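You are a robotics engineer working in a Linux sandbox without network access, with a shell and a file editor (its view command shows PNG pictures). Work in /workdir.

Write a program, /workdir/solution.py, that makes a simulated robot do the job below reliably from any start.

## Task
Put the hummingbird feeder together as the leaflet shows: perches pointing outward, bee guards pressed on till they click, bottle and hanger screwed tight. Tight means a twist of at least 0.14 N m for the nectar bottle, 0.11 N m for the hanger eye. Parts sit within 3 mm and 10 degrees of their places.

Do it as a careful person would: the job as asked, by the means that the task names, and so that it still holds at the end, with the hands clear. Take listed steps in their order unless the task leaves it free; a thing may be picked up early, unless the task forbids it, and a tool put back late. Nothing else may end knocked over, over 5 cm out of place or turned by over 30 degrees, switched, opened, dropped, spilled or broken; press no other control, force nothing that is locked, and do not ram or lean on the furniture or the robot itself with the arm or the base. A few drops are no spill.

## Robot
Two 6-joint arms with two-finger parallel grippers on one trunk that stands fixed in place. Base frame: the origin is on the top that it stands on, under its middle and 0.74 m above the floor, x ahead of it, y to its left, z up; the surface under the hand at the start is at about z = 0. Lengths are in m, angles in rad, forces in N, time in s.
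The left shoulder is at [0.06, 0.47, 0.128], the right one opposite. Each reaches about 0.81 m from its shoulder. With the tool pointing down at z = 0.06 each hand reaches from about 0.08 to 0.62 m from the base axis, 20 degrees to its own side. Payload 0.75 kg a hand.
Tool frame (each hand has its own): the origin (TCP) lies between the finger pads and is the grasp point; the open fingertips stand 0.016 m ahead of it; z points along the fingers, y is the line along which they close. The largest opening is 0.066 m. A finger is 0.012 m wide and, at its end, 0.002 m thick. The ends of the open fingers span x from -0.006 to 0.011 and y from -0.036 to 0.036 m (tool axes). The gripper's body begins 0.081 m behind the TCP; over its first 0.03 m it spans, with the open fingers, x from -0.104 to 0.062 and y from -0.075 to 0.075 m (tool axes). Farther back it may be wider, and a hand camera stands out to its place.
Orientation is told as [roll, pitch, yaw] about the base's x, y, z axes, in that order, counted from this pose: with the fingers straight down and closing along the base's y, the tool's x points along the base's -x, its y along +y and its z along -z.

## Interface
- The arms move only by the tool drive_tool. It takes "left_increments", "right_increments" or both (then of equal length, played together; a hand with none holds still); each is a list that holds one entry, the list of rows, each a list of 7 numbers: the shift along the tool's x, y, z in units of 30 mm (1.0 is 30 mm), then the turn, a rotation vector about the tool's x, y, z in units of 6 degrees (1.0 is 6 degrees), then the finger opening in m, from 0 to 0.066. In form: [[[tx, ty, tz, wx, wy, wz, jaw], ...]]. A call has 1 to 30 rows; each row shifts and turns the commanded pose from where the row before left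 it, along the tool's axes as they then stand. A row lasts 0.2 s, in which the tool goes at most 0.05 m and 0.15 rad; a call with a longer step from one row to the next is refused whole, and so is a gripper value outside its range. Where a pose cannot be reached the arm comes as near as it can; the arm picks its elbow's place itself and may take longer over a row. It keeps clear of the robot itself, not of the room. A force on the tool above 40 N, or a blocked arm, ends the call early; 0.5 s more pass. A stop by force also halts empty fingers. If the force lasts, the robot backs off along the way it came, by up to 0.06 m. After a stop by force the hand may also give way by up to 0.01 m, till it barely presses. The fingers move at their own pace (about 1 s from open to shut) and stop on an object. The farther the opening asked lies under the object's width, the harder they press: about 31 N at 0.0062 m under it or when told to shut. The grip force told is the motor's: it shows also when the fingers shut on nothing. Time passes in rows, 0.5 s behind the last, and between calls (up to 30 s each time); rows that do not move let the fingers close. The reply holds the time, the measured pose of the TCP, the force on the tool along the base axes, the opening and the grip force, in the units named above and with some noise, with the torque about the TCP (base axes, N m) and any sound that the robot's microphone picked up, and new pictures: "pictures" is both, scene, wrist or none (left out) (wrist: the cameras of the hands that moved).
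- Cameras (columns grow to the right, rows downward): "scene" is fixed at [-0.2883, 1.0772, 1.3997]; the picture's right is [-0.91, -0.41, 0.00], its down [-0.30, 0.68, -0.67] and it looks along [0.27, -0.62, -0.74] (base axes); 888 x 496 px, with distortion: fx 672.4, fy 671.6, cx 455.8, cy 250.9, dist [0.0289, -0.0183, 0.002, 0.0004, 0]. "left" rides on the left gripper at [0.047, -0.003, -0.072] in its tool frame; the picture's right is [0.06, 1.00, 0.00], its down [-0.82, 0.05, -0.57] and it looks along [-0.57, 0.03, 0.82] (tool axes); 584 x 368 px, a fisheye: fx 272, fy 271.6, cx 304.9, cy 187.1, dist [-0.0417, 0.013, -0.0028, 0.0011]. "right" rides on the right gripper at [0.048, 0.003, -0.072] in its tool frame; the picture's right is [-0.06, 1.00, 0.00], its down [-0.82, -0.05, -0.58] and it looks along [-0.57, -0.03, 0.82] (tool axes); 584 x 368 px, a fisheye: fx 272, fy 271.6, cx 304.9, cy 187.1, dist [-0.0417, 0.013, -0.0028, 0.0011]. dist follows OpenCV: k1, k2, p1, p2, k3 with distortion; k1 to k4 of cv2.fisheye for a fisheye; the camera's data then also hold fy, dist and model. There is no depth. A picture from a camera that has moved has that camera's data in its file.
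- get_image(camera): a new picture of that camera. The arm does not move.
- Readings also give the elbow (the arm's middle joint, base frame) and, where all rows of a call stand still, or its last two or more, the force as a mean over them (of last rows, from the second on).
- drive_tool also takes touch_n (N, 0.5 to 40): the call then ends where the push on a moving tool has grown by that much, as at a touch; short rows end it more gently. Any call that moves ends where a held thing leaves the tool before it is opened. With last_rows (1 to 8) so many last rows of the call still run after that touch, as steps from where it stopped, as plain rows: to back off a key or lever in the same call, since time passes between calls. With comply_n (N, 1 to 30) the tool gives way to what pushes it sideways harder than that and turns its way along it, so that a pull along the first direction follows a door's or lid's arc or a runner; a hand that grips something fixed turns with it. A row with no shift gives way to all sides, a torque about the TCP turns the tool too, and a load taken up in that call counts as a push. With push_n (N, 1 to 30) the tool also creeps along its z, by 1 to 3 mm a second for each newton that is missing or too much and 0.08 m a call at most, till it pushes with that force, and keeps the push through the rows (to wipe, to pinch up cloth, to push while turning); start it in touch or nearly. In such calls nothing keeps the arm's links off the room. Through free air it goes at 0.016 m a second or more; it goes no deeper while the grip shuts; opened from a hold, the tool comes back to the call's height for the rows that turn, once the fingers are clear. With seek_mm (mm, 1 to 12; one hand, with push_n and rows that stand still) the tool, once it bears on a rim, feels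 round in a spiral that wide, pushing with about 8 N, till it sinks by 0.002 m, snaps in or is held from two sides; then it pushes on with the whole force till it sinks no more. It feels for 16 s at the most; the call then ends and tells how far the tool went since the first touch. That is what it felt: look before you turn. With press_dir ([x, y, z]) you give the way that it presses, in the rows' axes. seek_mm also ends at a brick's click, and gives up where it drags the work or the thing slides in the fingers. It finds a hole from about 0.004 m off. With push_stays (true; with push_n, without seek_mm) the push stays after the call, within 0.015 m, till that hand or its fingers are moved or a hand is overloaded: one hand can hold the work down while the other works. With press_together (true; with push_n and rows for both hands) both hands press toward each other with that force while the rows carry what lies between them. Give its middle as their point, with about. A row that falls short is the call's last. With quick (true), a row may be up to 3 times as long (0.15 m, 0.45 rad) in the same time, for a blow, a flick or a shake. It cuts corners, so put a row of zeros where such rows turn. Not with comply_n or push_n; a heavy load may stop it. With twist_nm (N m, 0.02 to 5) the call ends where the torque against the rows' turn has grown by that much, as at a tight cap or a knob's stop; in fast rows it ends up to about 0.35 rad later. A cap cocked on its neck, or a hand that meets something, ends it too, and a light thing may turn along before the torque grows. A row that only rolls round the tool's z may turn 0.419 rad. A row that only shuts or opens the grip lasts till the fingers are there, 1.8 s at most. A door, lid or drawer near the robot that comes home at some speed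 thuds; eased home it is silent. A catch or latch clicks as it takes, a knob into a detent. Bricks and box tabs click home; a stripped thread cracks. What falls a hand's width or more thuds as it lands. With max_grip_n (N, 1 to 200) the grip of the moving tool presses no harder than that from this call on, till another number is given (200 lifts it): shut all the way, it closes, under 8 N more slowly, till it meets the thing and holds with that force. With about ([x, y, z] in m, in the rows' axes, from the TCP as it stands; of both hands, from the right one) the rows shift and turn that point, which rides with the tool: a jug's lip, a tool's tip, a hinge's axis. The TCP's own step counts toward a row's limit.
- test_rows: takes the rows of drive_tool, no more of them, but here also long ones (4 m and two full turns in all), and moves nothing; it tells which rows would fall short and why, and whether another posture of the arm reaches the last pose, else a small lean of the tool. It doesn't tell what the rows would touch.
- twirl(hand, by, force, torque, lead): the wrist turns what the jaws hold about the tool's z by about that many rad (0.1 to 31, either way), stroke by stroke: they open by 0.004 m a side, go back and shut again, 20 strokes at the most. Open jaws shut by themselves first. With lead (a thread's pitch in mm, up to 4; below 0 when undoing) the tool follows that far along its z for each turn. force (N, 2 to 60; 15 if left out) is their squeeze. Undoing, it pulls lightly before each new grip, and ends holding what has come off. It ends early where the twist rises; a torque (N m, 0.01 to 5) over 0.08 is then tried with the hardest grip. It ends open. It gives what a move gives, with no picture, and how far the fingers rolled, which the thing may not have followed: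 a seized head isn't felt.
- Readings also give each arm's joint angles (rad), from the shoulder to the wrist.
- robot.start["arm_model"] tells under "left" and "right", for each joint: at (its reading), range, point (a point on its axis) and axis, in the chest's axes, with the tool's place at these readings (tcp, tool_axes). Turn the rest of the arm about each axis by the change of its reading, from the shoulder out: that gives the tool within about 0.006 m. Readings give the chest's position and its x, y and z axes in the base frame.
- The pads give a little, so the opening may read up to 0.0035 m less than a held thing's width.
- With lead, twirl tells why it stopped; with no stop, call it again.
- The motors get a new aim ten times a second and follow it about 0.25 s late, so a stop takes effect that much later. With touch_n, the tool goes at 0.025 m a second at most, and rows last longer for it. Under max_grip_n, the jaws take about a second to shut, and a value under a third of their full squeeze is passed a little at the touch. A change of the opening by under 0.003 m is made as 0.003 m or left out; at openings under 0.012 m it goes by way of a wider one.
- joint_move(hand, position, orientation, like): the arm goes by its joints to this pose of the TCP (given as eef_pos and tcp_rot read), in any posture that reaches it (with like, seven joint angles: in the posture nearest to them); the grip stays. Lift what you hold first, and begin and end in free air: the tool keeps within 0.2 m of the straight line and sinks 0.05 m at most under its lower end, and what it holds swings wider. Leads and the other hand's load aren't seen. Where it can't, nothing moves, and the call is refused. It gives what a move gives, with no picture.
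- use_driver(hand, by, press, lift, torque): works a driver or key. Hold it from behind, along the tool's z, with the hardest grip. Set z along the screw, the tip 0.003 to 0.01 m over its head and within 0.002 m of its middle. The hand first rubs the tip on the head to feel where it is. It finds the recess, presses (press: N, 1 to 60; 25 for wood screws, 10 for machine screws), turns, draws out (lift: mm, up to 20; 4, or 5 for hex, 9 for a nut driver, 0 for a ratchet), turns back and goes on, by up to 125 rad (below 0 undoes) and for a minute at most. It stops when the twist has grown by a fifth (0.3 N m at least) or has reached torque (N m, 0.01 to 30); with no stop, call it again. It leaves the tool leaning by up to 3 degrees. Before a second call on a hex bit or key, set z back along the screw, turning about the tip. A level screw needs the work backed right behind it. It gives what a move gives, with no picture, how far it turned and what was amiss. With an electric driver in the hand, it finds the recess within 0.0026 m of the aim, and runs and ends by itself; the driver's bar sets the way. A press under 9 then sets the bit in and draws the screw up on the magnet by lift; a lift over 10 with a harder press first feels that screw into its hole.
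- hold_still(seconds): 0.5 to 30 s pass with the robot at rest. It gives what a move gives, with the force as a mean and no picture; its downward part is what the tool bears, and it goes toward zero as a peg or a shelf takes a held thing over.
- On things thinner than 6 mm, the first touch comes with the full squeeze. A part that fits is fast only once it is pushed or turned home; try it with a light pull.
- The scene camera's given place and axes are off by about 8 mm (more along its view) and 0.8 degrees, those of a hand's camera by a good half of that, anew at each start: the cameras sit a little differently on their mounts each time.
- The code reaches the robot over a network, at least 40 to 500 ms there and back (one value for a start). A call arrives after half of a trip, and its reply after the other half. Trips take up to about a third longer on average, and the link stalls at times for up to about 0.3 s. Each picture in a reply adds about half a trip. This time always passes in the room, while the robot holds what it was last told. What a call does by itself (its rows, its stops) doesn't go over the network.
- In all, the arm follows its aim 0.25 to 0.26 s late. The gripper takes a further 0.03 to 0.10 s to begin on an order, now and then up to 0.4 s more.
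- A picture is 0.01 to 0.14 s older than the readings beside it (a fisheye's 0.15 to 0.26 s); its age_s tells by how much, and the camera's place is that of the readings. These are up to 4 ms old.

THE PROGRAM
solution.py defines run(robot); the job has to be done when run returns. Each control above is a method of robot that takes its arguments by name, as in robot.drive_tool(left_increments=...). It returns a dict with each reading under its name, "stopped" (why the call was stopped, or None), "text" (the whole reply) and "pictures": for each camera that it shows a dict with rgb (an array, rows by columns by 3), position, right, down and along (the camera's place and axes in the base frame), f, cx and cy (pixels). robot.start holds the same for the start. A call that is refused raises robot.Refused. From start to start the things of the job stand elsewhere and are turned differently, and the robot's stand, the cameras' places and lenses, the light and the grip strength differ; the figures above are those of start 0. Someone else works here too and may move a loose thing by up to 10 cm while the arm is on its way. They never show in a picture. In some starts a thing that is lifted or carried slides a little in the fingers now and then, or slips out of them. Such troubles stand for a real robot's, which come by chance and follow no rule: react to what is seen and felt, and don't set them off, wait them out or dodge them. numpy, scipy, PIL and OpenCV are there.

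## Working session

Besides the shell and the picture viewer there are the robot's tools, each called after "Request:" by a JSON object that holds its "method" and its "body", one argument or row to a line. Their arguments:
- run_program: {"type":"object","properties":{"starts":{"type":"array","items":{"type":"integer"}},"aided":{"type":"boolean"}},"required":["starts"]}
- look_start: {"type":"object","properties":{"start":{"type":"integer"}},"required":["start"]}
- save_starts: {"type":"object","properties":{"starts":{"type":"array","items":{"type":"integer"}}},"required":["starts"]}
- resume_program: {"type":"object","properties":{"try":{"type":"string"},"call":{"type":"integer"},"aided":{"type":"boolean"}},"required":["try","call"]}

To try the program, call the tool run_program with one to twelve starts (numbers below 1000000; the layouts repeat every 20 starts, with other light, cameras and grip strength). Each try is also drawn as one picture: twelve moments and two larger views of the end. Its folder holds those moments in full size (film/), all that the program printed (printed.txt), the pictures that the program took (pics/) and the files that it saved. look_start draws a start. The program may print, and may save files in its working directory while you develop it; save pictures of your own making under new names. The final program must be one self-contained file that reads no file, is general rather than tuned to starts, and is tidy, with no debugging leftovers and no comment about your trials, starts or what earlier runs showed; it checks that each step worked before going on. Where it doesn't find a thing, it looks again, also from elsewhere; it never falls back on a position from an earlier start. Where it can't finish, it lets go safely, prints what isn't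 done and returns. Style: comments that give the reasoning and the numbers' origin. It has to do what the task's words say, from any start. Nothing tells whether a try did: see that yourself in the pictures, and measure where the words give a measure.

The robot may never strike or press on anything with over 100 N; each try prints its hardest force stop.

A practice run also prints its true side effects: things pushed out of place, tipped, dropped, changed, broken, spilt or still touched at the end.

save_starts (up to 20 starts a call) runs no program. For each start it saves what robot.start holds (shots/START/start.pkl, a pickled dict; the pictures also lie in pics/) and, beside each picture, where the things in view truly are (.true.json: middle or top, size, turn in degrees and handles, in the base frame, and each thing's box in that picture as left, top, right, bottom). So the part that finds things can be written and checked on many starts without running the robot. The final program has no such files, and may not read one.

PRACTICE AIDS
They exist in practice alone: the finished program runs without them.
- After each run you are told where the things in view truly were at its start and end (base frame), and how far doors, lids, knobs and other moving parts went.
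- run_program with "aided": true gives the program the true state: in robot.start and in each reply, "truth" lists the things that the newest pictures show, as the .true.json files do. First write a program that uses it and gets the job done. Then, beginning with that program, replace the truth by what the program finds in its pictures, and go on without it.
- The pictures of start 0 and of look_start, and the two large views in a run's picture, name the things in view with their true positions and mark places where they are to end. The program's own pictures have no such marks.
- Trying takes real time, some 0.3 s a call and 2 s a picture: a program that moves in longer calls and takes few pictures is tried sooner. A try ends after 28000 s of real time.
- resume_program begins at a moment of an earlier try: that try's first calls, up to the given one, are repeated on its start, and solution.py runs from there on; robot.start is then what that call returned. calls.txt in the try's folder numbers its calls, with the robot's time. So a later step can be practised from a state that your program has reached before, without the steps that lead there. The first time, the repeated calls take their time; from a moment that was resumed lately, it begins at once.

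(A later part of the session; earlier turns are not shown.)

```bash
cd /workdir && cat src/65_world.py src/35_hand.py src/50_calibration.py
```

```text
# ---------------------------------------------------------------------------
# The map of the table.
# ---------------------------------------------------------------------------

# The robot's mast and its arms' feet as cylinders (x, y, radius, bottom, top).
ROBOT = np.array([(0, 0, 0.055, -1, 2)] + [(*SHOULDER[hand][:2], radius, -1, top) for hand in HANDS
                                           for radius, top in ((0.11, 0.012), (0.078, 0.085), (0.065, 0.18))])
# The table in cells of 1 cm, as far as the arms reach.
CELLS = np.stack(np.meshgrid(np.arange(0, 0.8, 0.01), np.arange(-0.66, 0.661, 0.01), [0.0],
                             indexing="ij"), -1)[:, :, 0]
LEAFLET_SLOPE = 60 * DEG        # it leans back a little more than this


def gaps(cylinders, points):
    """Each point's distance from the nearest upright cylinder; below 0 inside."""
    out = norm(points[..., None, :2] - cylinders[:, :2]) - cylinders[:, 2]
    over = np.maximum(cylinders[:, 3] - points[..., None, 2], points[..., None, 2] - cylinders[:, 4])
    return (np.hypot(np.maximum(out, 0), np.maximum(over, 0)) + np.minimum(np.maximum(out, over), 0)).min(-1)


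def like(kind, pose, other):
    """Of the poses in which the kind looks the same, the one nearest to other."""
    spin = heading(inv(pose) @ other)
    return pose @ turn("z", np.round(spin / kind.period) * kind.period if kind.period else spin)


class Thing:
    """A part that lies on the table, or rides on a parent: a hand or the basin."""

    def __init__(self, kind, pose):
        self.kind, self.parent, self.local = kind, None, pose
        self.view, self.range = None, np.inf    # the view it was measured in, and from how far

    @property
    def pose(self):
        return self.local if self.parent is None else self.parent.pose @ self.local

    @property
    def middle(self):
        return apply(self.pose, self.kind.middle)

    @property
    def rest(self):
        """The number of the kind's rest that it lies in."""
        return int(np.argmax([rest[2, :3] @ self.pose[2, :3] if self.kind.period else
                              -abs(rest[2, 2] - self.pose[2, 2]) for rest in self.kind.rests]))

    @property
    def levelled(self):
        """The pose without the errors in height and tilt."""
        rest = self.kind.rests[self.rest]
        flat = self.pose @ inv(rest)
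        if abs(rest[2, 2]) < 0.9:
            return on_table(*flat[:2, 3], np.arctan2(*self.pose[1::-1, 2])) @ rest
        return on_table(*flat[:2, 3], heading(flat)) @ rest

    def attach(self, parent, pose):
        self.parent, self.local = parent, pose if parent is None else inv(parent.pose) @ pose


class World:
    def __init__(self, arms):
        self.arms, self.things = arms, []
        self.basin = None       # kept even while it is lost, as parts ride on it
        self.lost_at = None     # where a thing was last missed
        self.bare, self.paper, self.seen = np.zeros((3, *CELLS.shape[:2]), bool)
        self.leaflet = np.full(CELLS.shape[1], 9.0)     # the x of its foot at each y

    def all(self, kind):
        return [thing for thing in self.things if thing.kind is kind]

    def loose(self, kind):
        return [thing for thing in self.all(kind) if thing.parent is None]

    def before(self, view, middle, radius, but=None):
        """The things that may hide some of a ball from the view."""
        eye = view.camera[:3, 3]
        way = (middle - eye) / norm(middle - eye)
        return [thing for thing in self.things if thing is not but
                and norm(np.cross(thing.middle - eye, way)) < radius + thing.kind.radius
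                and (thing.middle - middle) @ way < radius + thing.kind.radius]

    def update(self, view):
        """Follow the known things in a picture, and look for those missing."""
        for thing in [thing for thing in self.things if thing.parent is None]:
            self.track(view, thing)
        for kind in KINDS:
            for blob in view.blobs(kind) if len(self.all(kind)) < kind.count else ():
                self.discover(view, kind, blob)
        cells = CELLS.reshape(-1, 3)
        distance = norm(CELLS - view.camera[:3, 3])
        shown = view.sees(cells).reshape(distance.shape) & (distance < 0.5)
        self.seen |= shown & (distance < 0.36)
        pixels = view.pixels(CELLS)
        self.bare |= shown & view.picture.pick(view.picture.mask(wood), pixels)
        self.paper |= shown & view.picture.pick(view.picture.mask(white), pixels)
        # The leaflet is the large white patch where no view has shown wood.
        _, labels, stats, _ = cv2.connectedComponentsWithStats(cv2.morphologyEx(
            (self.paper & ~self.bare).astype(np.uint8), cv2.MORPH_OPEN, np.ones((2, 2))))
        sheet = (labels > 0) & (stats[labels, cv2.CC_STAT_WIDTH] > 17)
        self.leaflet = minimum_filter1d(np.where(sheet, CELLS[..., 0] - 0.005, 9).min(0), 5)

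    def track(self, view, thing):
        kind, distance = thing.kind, norm(thing.middle - view.camera[:3, 3])
        others = self.before(view, thing.middle, kind.radius, thing)
        points = apply(thing.pose, kind.cloud[::3])
        shown = view.sees(points, others)
        if distance > 0.4 or shown.mean() < (0.15 if kind is BASIN else 0.4):
            return
        fit = view.fit(kind, thing.levelled, kind.spread, others, reaches=(6, 4, 3, 2, 2))
        if fit.share < 0.8:
            near = [blob for blob in view.blobs(kind) if self.owner(view, kind, blob) is thing]
            fits = [view.locate(kind, blob, kind.rests, kind.spread, others) for blob in near]
            fit = max([fit] + [f for f in fits if f], key=lambda f: f.share + 0.1 * (f is fit))
        if fit.count > 12 and fit.share > kind.share:
            if distance < 1.3 * thing.range or norm(apply(fit.place, kind.middle) - thing.middle) > 0.01:
                thing.local, thing.view, thing.range = like(kind, fit.place, thing.pose), view, distance
        elif (distance < 1.3 * thing.range and shown.mean() > 0.6
              and view.picture.pick(view.picture.mask(kind.colour), view.pixels(points[shown])).mean() < 0.15):
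            log("gone", kind.name, thing.middle)  #D
            self.forget(thing)

    def forget(self, thing):
        self.things.remove(thing)
        self.lost_at = thing.middle * [1, 1, 0]

    def complete(self):
        return len(self.things) == sum(kind.count for kind in KINDS)

    def owner(self, view, kind, blob):
        """The known thing of that colour that a blob belongs to, if any."""
        eye, ray = view.camera[:3, 3], view.camera[:3, :3] @ view.picture.rays(blob[0])
        offs = [(norm(np.cross(thing.middle - eye, ray)) - thing.kind.radius, k)
                for k, thing in enumerate(self.things) if kind.colour in thing.kind.mesh.colours]
        off, k = min(offs, default=(np.inf, 0))
        return self.things[k] if off < (12 * MM if off < np.inf and self.things[k].kind is kind else 0) else None

    def discover(self, view, kind, blob):
        spot = view.ground(blob[0], 0.01)
        if (len(self.all(kind)) >= kind.count or self.owner(view, kind, blob)
                or norm(spot - view.camera[:3, 3]) > 0.45):
            return
        others = self.before(view, spot, kind.radius)
        fit = view.locate(kind, blob, kind.rests, kind.spread, others)
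        if fit and fit.count > 14 and fit.share > kind.share + 0.08:
            thing = Thing(kind, fit.place)
            if all(norm(thing.middle - other.middle) > kind.radius for other in self.all(kind)):
                if kind is BASIN:
                    thing = self.basin = self.basin or thing
                    thing.local = like(kind, fit.place, thing.pose)
                thing.view, thing.range = view, norm(thing.middle - view.camera[:3, 3])
                self.things.append(thing)

    def clearance(self, arm, balls, ignore=(), floor=0.0, spare=0.0, alone=False):
        """The least gap between balls and their surroundings, with that much
        more to spare round the loose things. alone: the other arm will make way."""
        points, radii = balls[:, :3], balls[:, 3]
        foot = np.interp(points[:, 1], CELLS[0, :, 1], self.leaflet)
        found = [points[:, 2] - floor, gaps(ROBOT, points),
                 (foot - points[:, 0]) * np.sin(LEAFLET_SLOPE) + points[:, 2] * np.cos(LEAFLET_SLOPE)]
        for thing in self.things:
            if thing not in ignore and thing.parent is not arm:
                pose = thing.pose
                if norm(points - apply(pose, thing.kind.middle)).min() < thing.kind.radius + 0.09:
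                    found.append(gaps(thing.kind.hull, apply(inv(pose), points))
                                 - spare * (thing.parent is None and thing.kind is not BASIN))
        other = self.arms[1 - self.arms.index(arm)]
        if not alone and norm(points - other.pose[:3, 3]).min() < 0.35:
            others = arm_balls(other.hand, other.q, finger_balls(other.opening)[::4])
            found.append((norm(points[:, None] - others[:, :3]) - others[:, 3]).min(1) - 0.01)
        return (np.min(found, 0) - radii).min()


# ---------------------------------------------------------------------------
# The hand, in the tool frame, as measured in the other hand's pictures.
# ---------------------------------------------------------------------------

# A finger's cross sections in mm: z, the span in x, and the span in y counted
# outward from the opening. Its inner face slants, so it grips with its end.
FINGER = np.array([[-75, -19, 22, 3.6, 25], [-46, -24.2, 21, 6.3, 28.7],
                   [-15, -12.9, 14.4, 3.1, 15.6], [15.9, -1.6, 8.4, 0, 1.5]])
FINGERTIP = np.array([3.4, 0, 15.9]) * MM
WIDEST = 0.066


def finger_sections(heights, opening, side):
    x0, x1, y0, y1 = (np.interp(heights, FINGER[:, 0], FINGER[:, k]) * MM for k in range(1, 5))
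    y0, y1 = np.sort([side * (opening / 2 + y0), side * (opening / 2 + y1)], 0)
    z = np.array(heights) * MM
    return np.array([(x1, y1, z), (x0, y1, z), (x0, y0, z), (x1, y0, z)]).transpose(2, 0, 1)


def fingers_mesh(opening):
    """Both fingers with their knuckles: what they hide from the camera."""
    solids = []
    for side in (1, -1):
        rings = finger_sections(FINGER[:, 0], opening, side)
        solids.append(skin(np.r_[rings, [np.tile(rings[-1].mean(0), (4, 1))]]))
        knuckle = shift(17 * MM, side * (opening / 2 + 17.5 * MM), -46 * MM) @ turn("x", np.pi / 2)
        solids.append(lathe([(0, -12), (11.5, -12), (11.5, 12), (0, 12)], 12, T=knuckle))
    return Mesh(solids)


def finger_balls(opening):
    """Small balls (x, y, z, radius) on the fingers' edges, closest near the tips."""
    corners = np.concatenate([finger_sections([15.9, 10, 3, -5, -15, -30, -46, -60], opening, side)
                              for side in (1, -1)])
    points = np.r_[corners.reshape(-1, 3), (corners[:, ::2] + corners[:, 1::2]).reshape(-1, 3) / 2]
    return np.c_[points, MM * np.interp(points[:, 2], [-0.06, 0.016], [5, 1.2])]


# Balls round the rail, the two cameras and the wrist, with 4 mm to spare.
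BODY = [0, 0, 0, 4 * MM] + MM * np.array(
    [(x, y, -86, 19) for x in (-15, 15) for y in (-66, -44, -22, 0, 22, 44, 66)]
    + [(50, 0, -80, 15), (-45, 0, -118, 22)]
    + [(x, y, z, 22) for x, z in ((-78, -120), (-104, -108)) for y in (-8, 8)]
    + [(0, 0, z, 30) for z in (-115, -145, -175)] + [(0, 0, -200, 45)])


def arm_balls(hand, q, extra):
    """Balls round the forearm and hand; extra are further ones in the tool frame."""
    frames = links(hand, q)
    balls = np.r_[BODY, extra]
    forearm = np.linspace(frames[2][:3, 3], frames[3][:3, 3], 7)
    return np.r_[np.c_[apply(frames[-1], balls[:, :3]), balls[:, 3]], np.c_[forearm, np.full(7, 0.036)]]


# ---------------------------------------------------------------------------
# Calibration. The hand lies some degrees from where it is read, mostly
# because each joint's zero is off. Pictures of the basin from several sides
# give these zeros and the seat of each camera.
# ---------------------------------------------------------------------------

class Calibration:
    # Expected size of the six zero errors, then of the camera's seat (shift,
    # turn); together they make the 2 to 6 degrees that the robot is known for.
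    SPREAD = np.r_[0.02, 0.01, 0.015, 0.05, 0.04, 0.05, [3 * MM] * 3, [0.007] * 3]
    # What is left over in a single view: encoder steps and sag.
    SCATTER = np.diag(np.r_[[0.4 * MM] * 3, [0.002] * 3] ** 2)

    def __init__(self, start):
        self.errors = {hand: np.zeros(12) for hand in HANDS}
        self.seat = {}
        for hand in HANDS:
            data = start["pictures"][hand]
            U, _, V = np.linalg.svd(np.array([data["right"], data["down"], data["along"]]).T)
            tool = frame(Rotation.from_euler("xyz", start[hand + "_tcp_rot"]).as_matrix(),
                         start[hand + "_eef_pos"]) @ DOWN
            self.seat[hand] = inv(tool) @ frame(U @ V, data["position"])
        self.places = []        # x, y, yaw of the basin wherever it has stood
        self.views = []

    def zeros(self, hand):
        return self.errors[hand][:6]

    def mount(self, hand):
        """The camera in the tool frame."""
        return self.seat[hand] @ twist(self.errors[hand][6:])

    def camera(self, hand, read):
        return forward(hand, read + self.zeros(hand)) @ self.mount(hand)

    def add(self, hand, read, fit):
        """Take in a view of the basin. If it does not agree with the others,
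        the basin has been moved, and a new place is begun."""
        weight = np.linalg.inv(4 * np.linalg.inv(fit.information + np.eye(6)) + self.SCATTER)
        if self.places:
            before = dict(self.errors), list(self.places)
            quarters = np.round((self.places[-1][2] - heading(fit.place)) / BASIN.period)
            spin = turn("z", quarters * BASIN.period)
            change = np.kron(np.eye(2), spin[:3, :3])
            self.views.append((hand, read, fit.pose @ spin, change.T @ weight @ change, len(self.places) - 1))
            misfit = self.solve()
            if misfit[-1] < 4 and np.abs(self.errors[hand] / self.SPREAD).max() < 4:
                return
            log("NEW PLACE", misfit, self.errors[hand] / self.SPREAD)  #D
            self.views.pop()
            self.errors, self.places = before
        self.places.append(np.r_[fit.place[:2, 3], heading(fit.place)])
        self.views.append((hand, read, fit.pose, weight, len(self.places) - 1))
        self.solve()

    def solve(self):
        """Gauss-Newton over all views; returns each view's misfit in sigmas."""
        size = 24 + 3 * len(self.places)
        prior = np.r_[np.tile(self.SPREAD ** -2, 2), np.zeros(size - 24)]
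        for round_ in range(8):
            H = np.diag(prior + 1e-3)
            pull = prior * np.r_[self.errors["left"], self.errors["right"], np.zeros(size - 24)]
            misfits = []
            for hand, read, seen, weight, place in self.views:
                basin, camera = on_table(*self.places[place]), self.camera(hand, read)
                miss = untwist(inv(seen) @ inv(camera) @ basin)
                points, axes = joint_axes(hand, read + self.zeros(hand))
                points = np.r_[points, np.tile(camera[:3, 3], (6, 1))]
                axes = np.r_[axes, np.zeros((3, 3)), camera[:3, :3].T]
                shifts = np.cross(axes, basin[:3, 3] - points)
                shifts[6:9] = camera[:3, :3].T
                J = np.zeros((6, size))
                first = 12 * HANDS.index(hand)
                J[:, first:first + 12] = -np.c_[shifts @ basin[:3, :3], axes @ basin[:3, :3]].T
                J[:3, 24 + 3 * place:26 + 3 * place] = basin[:2, :3].T
                J[5, 26 + 3 * place] = 1
                misfits.append(np.sqrt(miss @ weight @ miss / 6))
                weight = weight / (1 + (misfits[-1] / 2) ** 2 * (round_ > 1))
                H += J.T @ weight @ J
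                pull += J.T @ weight @ miss
            step = -np.linalg.solve(H, pull)
            for k, hand in enumerate(HANDS):
                self.errors[hand] = self.errors[hand] + step[12 * k:12 * k + 12]
            self.places = list(np.array(self.places) + step[24:].reshape(-1, 3))
        return np.array(misfits)
```

```bash
cd /workdir && sed -n 1,276p src/30_vision.py
```

```text
# ---------------------------------------------------------------------------
# Vision: a thing's pose is found by fitting the outline of its model to the
# edges in a hand camera's picture.
# ---------------------------------------------------------------------------

WOOD = np.array([197.0, 163.0, 106.0])


# How much a colour is that of a part: about 0 for the wood, 1 for the part.

def red(c):
    return (c[..., 0] - 2 * c[..., 1] + c[..., 2]) / (c.sum(-1) + 30) / 0.28


def yellow(c):
    return ((c[..., :2].min(-1) - c[..., 2]) / (c.sum(-1) + 30) - 0.12) / 0.15


def white(c):
    return np.minimum((c[..., 2] / (c.sum(-1) + 1) - 0.228) / 0.085, (c[..., 1] - 50) / 60)


def green(c):
    return ((c[..., 1] - c[..., 0]) / (c.sum(-1) + 30) + 0.06) / 0.19


def black(c):
    return (125 - c.max(-1)) / 75 - np.maximum(np.maximum(green(c) - 0.2, red(c)) - 0.3, 0)


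def steel(c):
    return np.maximum(white(c), black(c))


def wood(c):
    """The table top, also in shadow."""
    return 1 - np.max([red(c), yellow(c), white(c), green(c), black(c)], 0)


def shade(c):
    """Wood in deep shadow, as in the drying block's hole."""
    return np.minimum((155 - c[..., 1]) / 90, (c[..., 0] - c[..., 2]) / (c.sum(-1) + 30) / 0.2) - np.maximum(
        np.maximum(red(c), yellow(c)) - 0.45, 0) * 3


def any_colour(c):
    return np.ones(c.shape[:-1])


class Picture:
    """A fisheye picture and its lens."""

    def __init__(self, data):
        # Exposure and colour cast differ from camera to camera, so the picture
        # is scaled till the table top, its commonest warm colour, reads WOOD.
        rgb = data["rgb"].astype(np.float32)
        r, g, b = np.moveaxis(rgb[::3, ::3], 2, 0)
        warm = (r > 1.03 * g) & (r < 1.45 * g) & (b < 0.78 * g) & (b > 0.45 * g) & (g > 45)
        level = np.percentile(rgb[::3, ::3][warm], 60, axis=0) if warm.sum() > 500 else WOOD
        self.rgb = (rgb * WOOD / level).astype(np.float32)
        self.size = np.array(self.rgb.shape[1::-1])
        self.focal = np.array([data["f"], data["fy"]])
        self.centre = np.array([data["cx"], data["cy"]])
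        self.dist = np.array(data["dist"])
        self.masks = {}

    def stretch(self, angle):
        return 1 + angle ** 2 * np.polyval(self.dist[3::-1], angle ** 2)

    def project(self, points):
        radius = np.hypot(points[..., 0], points[..., 1]) + 1e-12
        angle = np.arctan2(radius, points[..., 2])
        scale = angle * self.stretch(angle) / radius
        return points[..., :2] * scale[..., None] * self.focal + self.centre

    def rays(self, pixels):
        flat = (np.asarray(pixels, float) - self.centre) / self.focal
        angle = radius = norm(flat) + 1e-12
        for _ in range(5):
            angle = radius / self.stretch(angle)
        return np.concatenate([flat * (np.sin(angle) / radius)[..., None],
                               np.cos(angle)[..., None]], -1)

    def inside(self, pixels, margin=4):
        """Within the frame and the lens's image circle (about 283 px)."""
        return (((pixels > margin) & (pixels < self.size - 1 - margin)).all(-1)
                & (norm(pixels - self.centre) < 268 - margin))

    def pick(self, layer, pixels):
        """The values of a picture-sized array at the nearest pixels."""
        column, row = np.moveaxis(np.clip(np.round(pixels), 0, self.size - 1).astype(int), -1, 0)
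        return layer[row, column]

    def mask(self, colour):
        if colour not in self.masks:
            self.masks[colour] = colour(cv2.GaussianBlur(self.rgb, (0, 0), 0.7)) > 0.5
        return self.masks[colour]

    def sample(self, pixels):
        pixels = pixels.astype(np.float32)
        return cv2.remap(self.rgb, pixels[..., 0], pixels[..., 1], cv2.INTER_CUBIC,
                         borderMode=cv2.BORDER_REPLICATE)

    def edges(self, pixels, normals, reach):
        """The four strongest colour edges along each normal within reach:
        their offsets, strengths, and the colours just inside and outside."""
        steps = np.arange(-reach - 3, reach + 3.01, 0.5)
        line = pixels[:, None] + normals[:, None] * steps[:, None]
        along = (normals[:, ::-1] * [1, -1])[:, None]
        colour = sum(self.sample(line + k * along) for k in (-1, 0, 1)) / 3
        # Green counts most: it is the sharpest and least noisy channel.
        slope = norm(gaussian_filter1d(colour, 1.3, axis=1, order=1) * [1.4, 2.0, 1.2])
        core = slope[:, 6:-6]
        peaks = np.where((core > slope[:, 5:-7]) & (core >= slope[:, 7:-5]) & (core > 2.5), core, 0)
        i, j = np.arange(len(pixels))[:, None], np.argsort(-peaks, 1)[:, :4]
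        strength, j = peaks[i, j], j + 6
        a, b, c = slope[i, j - 1], slope[i, j], slope[i, j + 1]
        offset = steps[j] + 0.25 * (a - c) / np.minimum(a - 2 * b + c, -1e-6)
        return offset, strength, colour[i, j - 4], colour[i, j + 4]


def skin(rings, colour=None):
    """A solid from rings of points (rings x points x 3): its vertices, its
    four-cornered faces, and its edges with the faces on their two sides."""
    count, n = rings.shape[:2]
    i, j = (a.ravel() for a in np.meshgrid(np.arange(count - 1), np.arange(n), indexing="ij"))
    faces = np.stack([i * n + j, i * n + (j + 1) % n, (i + 1) * n + (j + 1) % n, (i + 1) * n + j], 1)
    lengthwise = np.stack([faces[:, 0], faces[:, 3], i * n + j, i * n + (j - 1) % n], 1)
    around = np.stack([faces[:, 0], faces[:, 1], i * n + j, (i - 1) * n + j], 1)[i > 0]
    return rings.reshape(-1, 3), faces, np.vstack([lengthwise, around]), colour


def lathe(profile, n, colour=None, T=np.eye(4), scale=(1, 1)):
    """A solid of revolution from (radius, height) pairs in mm, which run
    outward, upward and inward. With n = 4 the radius is a box's half width."""
    radius, height = np.array(profile, float).T[..., None] * MM
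    angle = (np.arange(n) + 0.5) * 2 * np.pi / n
    radius = radius * (np.sqrt(2) if n == 4 else 1 + (np.pi / n) ** 2 / 3)
    rings = np.stack([radius * np.cos(angle) * scale[0], radius * np.sin(angle) * scale[1],
                      height * np.ones(n)], -1)
    return skin(apply(T, rings), colour)


class Mesh:
    def __init__(self, solids):
        self.colours = [solid[3] for solid in solids]
        first_vertex = np.cumsum([0] + [len(solid[0]) for solid in solids])
        first_face = np.cumsum([0] + [len(solid[1]) for solid in solids])
        self.vertices = np.vstack([solid[0] for solid in solids])
        self.faces = np.vstack([solid[1] + v for solid, v in zip(solids, first_vertex)])
        self.edges = np.vstack([solid[2] + [v, v, f, f]
                                for solid, v, f in zip(solids, first_vertex, first_face)])
        self.solid_of = np.repeat(np.arange(len(solids)), np.diff(first_face))
        corners = self.vertices[self.faces]
        normals = np.cross(corners[:, 2] - corners[:, 0], corners[:, 3] - corners[:, 1])
        self.normals = normals / (norm(normals)[:, None] + 1e-18)
        self.middles = corners.mean(1)
        a, b = self.edges[:, 2], self.edges[:, 3]
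        self.crease = (self.normals[a] * self.normals[b]).sum(1) < 0.6
        self.convex = ((self.middles[b] - self.middles[a]) * (self.normals[b] - self.normals[a])).sum(1) > 0

    def scatter(self, count):
        """Points spread evenly over the surface, and the solid of each."""
        a, b, c, d = self.vertices[self.faces].transpose(1, 0, 2)
        area = norm(np.cross(c - a, d - b))
        dice = np.random.default_rng(0)
        k = dice.choice(len(area), count, p=area / area.sum())
        u, v = dice.random((2, count, 1))
        return (1 - v) * ((1 - u) * a[k] + u * b[k]) + v * ((1 - u) * d[k] + u * c[k]), self.solid_of[k]

    def depth(self, T, rays):
        """Distance along each ray to the mesh at T (camera frame); inf for a miss."""
        vertices, normals = apply(T, self.vertices), self.normals @ T[:3, :3].T
        plane = (normals * apply(T, self.middles)).sum(1)
        facing = np.nonzero((plane < 0) & (vertices[self.faces][..., 2].min(1) > 0.002))[0]
        flat = (vertices[:, :2] / np.maximum(vertices[:, 2:], 1e-4))[self.faces[facing]]
        low, high, aim = flat.min(1), flat.max(1), rays[:, :2] / rays[:, 2:]
        i, j = np.nonzero((aim[:, :1] >= low[:, 0]) & (aim[:, :1] <= high[:, 0])
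                          & (aim[:, 1:] >= low[:, 1]) & (aim[:, 1:] <= high[:, 1]))
        a = flat[j] - aim[i, None]
        b = np.roll(a, -1, 1)
        hit = (a[..., 0] * b[..., 1] - a[..., 1] * b[..., 0] <= 1e-12).all(1)
        i, face = i[hit], facing[j[hit]]
        depth = np.full(len(rays), np.inf)
        np.minimum.at(depth, i, plane[face] / (normals[face] * rays[i]).sum(1))
        return depth

    def outline(self, picture, T, covers=(), spacing=2.5):
        """Points on the visible contours and creases of the mesh at T. covers
        lists (mesh, pose) of what may stand in front, all in the camera frame."""
        front = ((inv(T)[:3, 3] - self.middles) * self.normals).sum(1) > 0
        one, other = front[self.edges[:, 2]], front[self.edges[:, 3]]
        edge = np.nonzero(((one != other) & self.convex) | (one & other & self.crease))[0]
        A, B = (apply(T, self.vertices[self.edges[edge, k]]) for k in (0, 1))
        length = norm(picture.project(A) - picture.project(B)) * (np.minimum(A[:, 2], B[:, 2]) > 0.01)
        total = np.cumsum(length)
        at = np.arange(spacing / 2, length.sum() - 1e-6, spacing)
        k = np.searchsorted(total, at)
        share = (1 - (total[k] - at) / length[k])[:, None]
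        edge, points = edge[k], A[k] + share * (B[k] - A[k])
        face = np.where(one[edge], self.edges[edge, 2], self.edges[edge, 3])
        pixels = picture.project(points)
        tangent = picture.project(points + 0.01 * (B[k] - A[k])) - pixels
        normals = tangent[:, ::-1] * [1, -1] / norm(tangent)[:, None]
        inward = picture.project(points + 0.05 * (apply(T, self.middles[face]) - points)) - pixels
        normals *= np.where((inward * normals).sum(1) > 0, -1, 1)[:, None]
        distance = norm(points)
        seen = picture.inside(pixels) & (self.depth(T, points / distance[:, None]) > distance - 1.2 * MM)
        for mesh, pose in covers:
            for side in (-3, 3):
                seen[seen] = (mesh.depth(pose, picture.rays((pixels + side * normals)[seen]))
                              > distance[seen] - 0.5 * MM)
        contour = one[edge] != other[edge]
        outer = contour & np.isinf(self.depth(T, picture.rays(pixels + normals)))
        found = dict(points=apply(inv(T), points), pixels=pixels, normals=normals, contour=contour,
                     outer=outer, solid=self.solid_of[face], edge=edge, share=share)
        return {name: values[seen] for name, values in found.items()}

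    def matches(self, picture, line, reach):
        """The picture's edges near each outline point; those whose colours
        cannot belong to the thing get strength 0."""
        offset, strength, inner, outer = picture.edges(line["pixels"], line["normals"], reach)
        fits = np.zeros(offset.shape, bool)
        for colour in set(self.colours) - {None}:
            own = np.isin(line["solid"], [k for k, c in enumerate(self.colours) if c is colour])
            a, b = colour(inner[own]), colour(outer[own])
            fits[own] = np.where(line["outer"][own, None], (a > 0.35) & ((a > b + 0.15) | (colour is any_colour)),
                                 np.maximum(a, b) > 0.35)
        if reach < 5:
            fits &= strength > 0.3 * strength.max(1, keepdims=True)
        return np.where(fits, offset, 1e3), strength * fits


class Fit:
    """A pose in the camera frame, refined on the picture's edges.

    spread gives the standard deviations of the guess as a twist in the frame
    axes, which is told in the thing's own; reaches are the distances in
    pixels over which edges are sought, round by round."""

    def __init__(self, mesh, picture, guess, spread, covers=(), reaches=(6, 4, 2.5, 2), axes=np.eye(4)):
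        self.pose, self.count, self.share, self.inner = guess, 0, 0.0, 0.0
        change = np.kron(np.eye(2), axes[:3, :3])
        change[3:, :3] = np.cross(axes[:3, 3], axes[:3, :3].T).T
        prior = change @ np.diag(1 / np.square(spread)) @ change.T
        self.information = np.zeros((6, 6))
        for reach in reaches:
            line = mesh.outline(picture, self.pose, covers)
            if len(line["pixels"]) < 8:
                return
            offset, strength = mesh.matches(picture, line, reach)
            if reach > 4.5 and line["outer"].sum() > 25:
                # From afar only the outer contour tells by its colours which edge is which.
                strength = strength * line["outer"][:, None]
            every = np.arange(len(offset))
            for _ in range(4):
                points = apply(self.pose, line["points"])
                moved = [((picture.project(points + step) - line["pixels"]) * line["normals"]).sum(1)
                         for step in np.r_[np.zeros((1, 3)), 1e-5 * np.eye(3)]]
                slope = (np.array(moved[1:]) - moved[0]).T / 1e-5 @ self.pose[:3, :3]
                J = np.c_[slope, np.cross(line["points"], slope)]
                miss = moved[0][:, None] - offset
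                nearest = np.abs(miss).argmin(1)
                miss = miss[every, nearest]
                weight = (np.minimum(strength[every, nearest] / 15, 1)
                          / (1 + (miss / max(0.5, reach / 3)) ** 2) ** 2)
                self.information = J.T @ (J * weight[:, None])
                pull = J.T @ (weight * miss) + prior @ untwist(inv(guess) @ self.pose)
                self.pose = self.pose @ twist(-np.linalg.solve(self.information + prior, pull))
        self.line, self.good = line, np.abs(miss) < 0.9
        self.count = int(self.good[line["outer"]].sum())
        # The shares of the outer contour and of the inner lines that lie on edges.
        self.share = self.count / max(line["outer"].sum(), 1)
        self.inner = self.good[~line["outer"]].sum() / max((~line["outer"]).sum(), 1)
```

```bash
cd /workdir && grep "text:" runs/018_start1/log.txt | sort | uniq -c | head; tail -3 runs/018_start1/calls.txt | cut -c1-200; cat dev/ckpt.py dev/build.sh dev/sub.py; ls -la runs/018_start1 | head -20; du -sh runs; df -h /workdir | tail -1
```

```text
1036 2280.7 s drive_tool
1037 2283.9 s drive_tool
1038 2290.1 s drive_tool

import traceback
def save(s, name, say=True):
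    state = dict(site=getattr(s, "site", None), errors=s.calibration.errors, seat=s.calibration.seat, places=s.calibration.places, views=s.calibration.views,
                 things=[(t.kind.name, t.parent.hand if isinstance(t.parent, Arm) else t.parent is not None, t.local) for t in s.world.things], world=(s.world.bare, s.world.paper, s.world.leaflet),
                 arms=[dict(jaw=a.jaw, goal=a.goal, aim=a.aim, anchored=a.anchored, way=a.way, bias=a.bias) for a in s.arms], calls=CALLS[0],
                 replies=[{k: v for k, v in a.reply.items() if k != "pictures"} for a in s.arms])
    if LAST:
        v = LAST[0]; state["view"] = dict(hand=v.hand, read=v.read, picture={k: x for k, x in v.picture.__dict__.items() if k != "masks"}, opening=v.opening)
    pickle.dump(state, open(name + ".pkl", "wb"))
    log("SAVED", name, "at call", CALLS[0])
    if say: print(name, "t=", max(a.reply["time_s"] for a in s.arms), end="; ")
def restore(robot, path):
    D = pickle.load(open(path, "rb"))
    s = Assembler.__new__(Assembler); s.robot = robot; s.site = D["site"]; s.attempt = 0; s.height = 0.075; s.last = np.array([.3, 0, 0])
    c = s.calibration = Calibration.__new__(Calibration); c.errors, c.seat, c.places, c.views = D["errors"], D["seat"], D["places"], D["views"]
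    s.arms = [Arm(robot, h, c) for h in HANDS]
    for a, d in zip(s.arms, D["arms"]): a.__dict__.update(d)
    w = s.world = World(s.arms); w.bare, w.paper, w.leaflet = D["world"]
    kinds = {k.name: k for k in KINDS}
    w.things = [Thing(kinds[n], T) for n, p, T in D["things"]]
    for t, (n, p, T) in zip(w.things, D["things"]):
        if p in HANDS: t.parent = s.arms[HANDS.index(p)]; t.parent.held = t
        elif p: t.parent = w.all(BASIN)[0]
    w.basin = (w.all(BASIN) or [None])[0]
    CALLS[0] = D["calls"]
    return s
def offline(path):
    D = pickle.load(open(path, "rb"))
    class R: pass
    r = R(); r.start = {}
    if "replies" in D:
        for h, rep in zip(HANDS, D["replies"]): r.start.update({k: v for k, v in rep.items() if k.startswith(h)})
    else:
        for h, a in zip(HANDS, D["arms"]): r.start.update({h + "_joint angles": np.insert(a["goal"] - D["errors"][h][:6], 2, 0), h + "_opening": a["jaw"], h + "_grip_force": 0})
    s = restore(r, path)
    if "view" in D:
        v = s.view = View.__new__(View); d = D["view"]; v.hand, v.read, v.calibration, v.opening, v.fingers = d["hand"], d["read"], s.calibration, d["opening"], fingers_mesh(d["opening"])
        v.picture = Picture.__new__(Picture); v.picture.__dict__.update(d["picture"], masks={})
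    return s
#!/bin/bash
# build.sh [extra files]: concatenates the modules (and dev extras) into solution.py
cd /workdir; cat src/[0-9]*.py "$@" > solution.py; python3 -m py_compile solution.py && wc -l solution.py
def sub(f,*pairs):
    import glob
    p=f if f.startswith('/') else glob.glob('/workdir/src/'+f+'*')[0]; s=open(p).read()
    for a,b in zip(pairs[::2],pairs[1::2]):
        if isinstance(a,tuple):
            i=s.index(a[0]); j=s.index(a[1],i) if a[1] else len(s); s=s[:i]+b+s[j:]
        else:
            assert a in s,(f,a); s=s.replace(a,b)
    open(p,'w').write(s)
total 19680
drwxr-xr-x  5 agent agent    4096 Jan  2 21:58 .
drwxr-xr-x 28 agent agent    4096 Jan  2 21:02 ..
-rw-r--r--  1 agent agent 2629083 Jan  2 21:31 add_moat.pkl
-rw-r--r--  1 agent agent   24404 Jan  1  1970 calls.txt
-rw-r--r--  1 agent agent 2629086 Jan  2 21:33 eyeon.pkl
-rw-r--r--  1 agent agent 2629073 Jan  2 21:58 fail.pkl
drwxr-xr-x  2 agent agent    4096 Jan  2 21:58 film
-rw-r--r--  1 agent agent 1566203 Jan  1  1970 film.png
-rw-r--r--  1 agent agent   17271 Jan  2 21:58 log.txt
drwxr-xr-x  2 agent agent    4096 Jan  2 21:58 pics
-rw-r--r--  1 agent agent     672 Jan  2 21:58 printed.txt
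drwxr-xr-x  2 agent agent    4096 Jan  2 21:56 snaps
-rw-r--r--  1 agent agent  101927 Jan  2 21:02 solution.py
-rw-r--r--  1 agent agent 2629080 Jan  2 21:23 stand_bottle.pkl
-rw-r--r--  1 agent agent 2629080 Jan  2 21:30 tighten_bottle.pkl
-rw-r--r--  1 agent agent 2629073 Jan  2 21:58 trouble1029.pkl
-rw-r--r--  1 agent agent 2629086 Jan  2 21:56 trouble999.pkl
1.1G	runs
/dev/vda        252G  2.5G   79G   4% /
```

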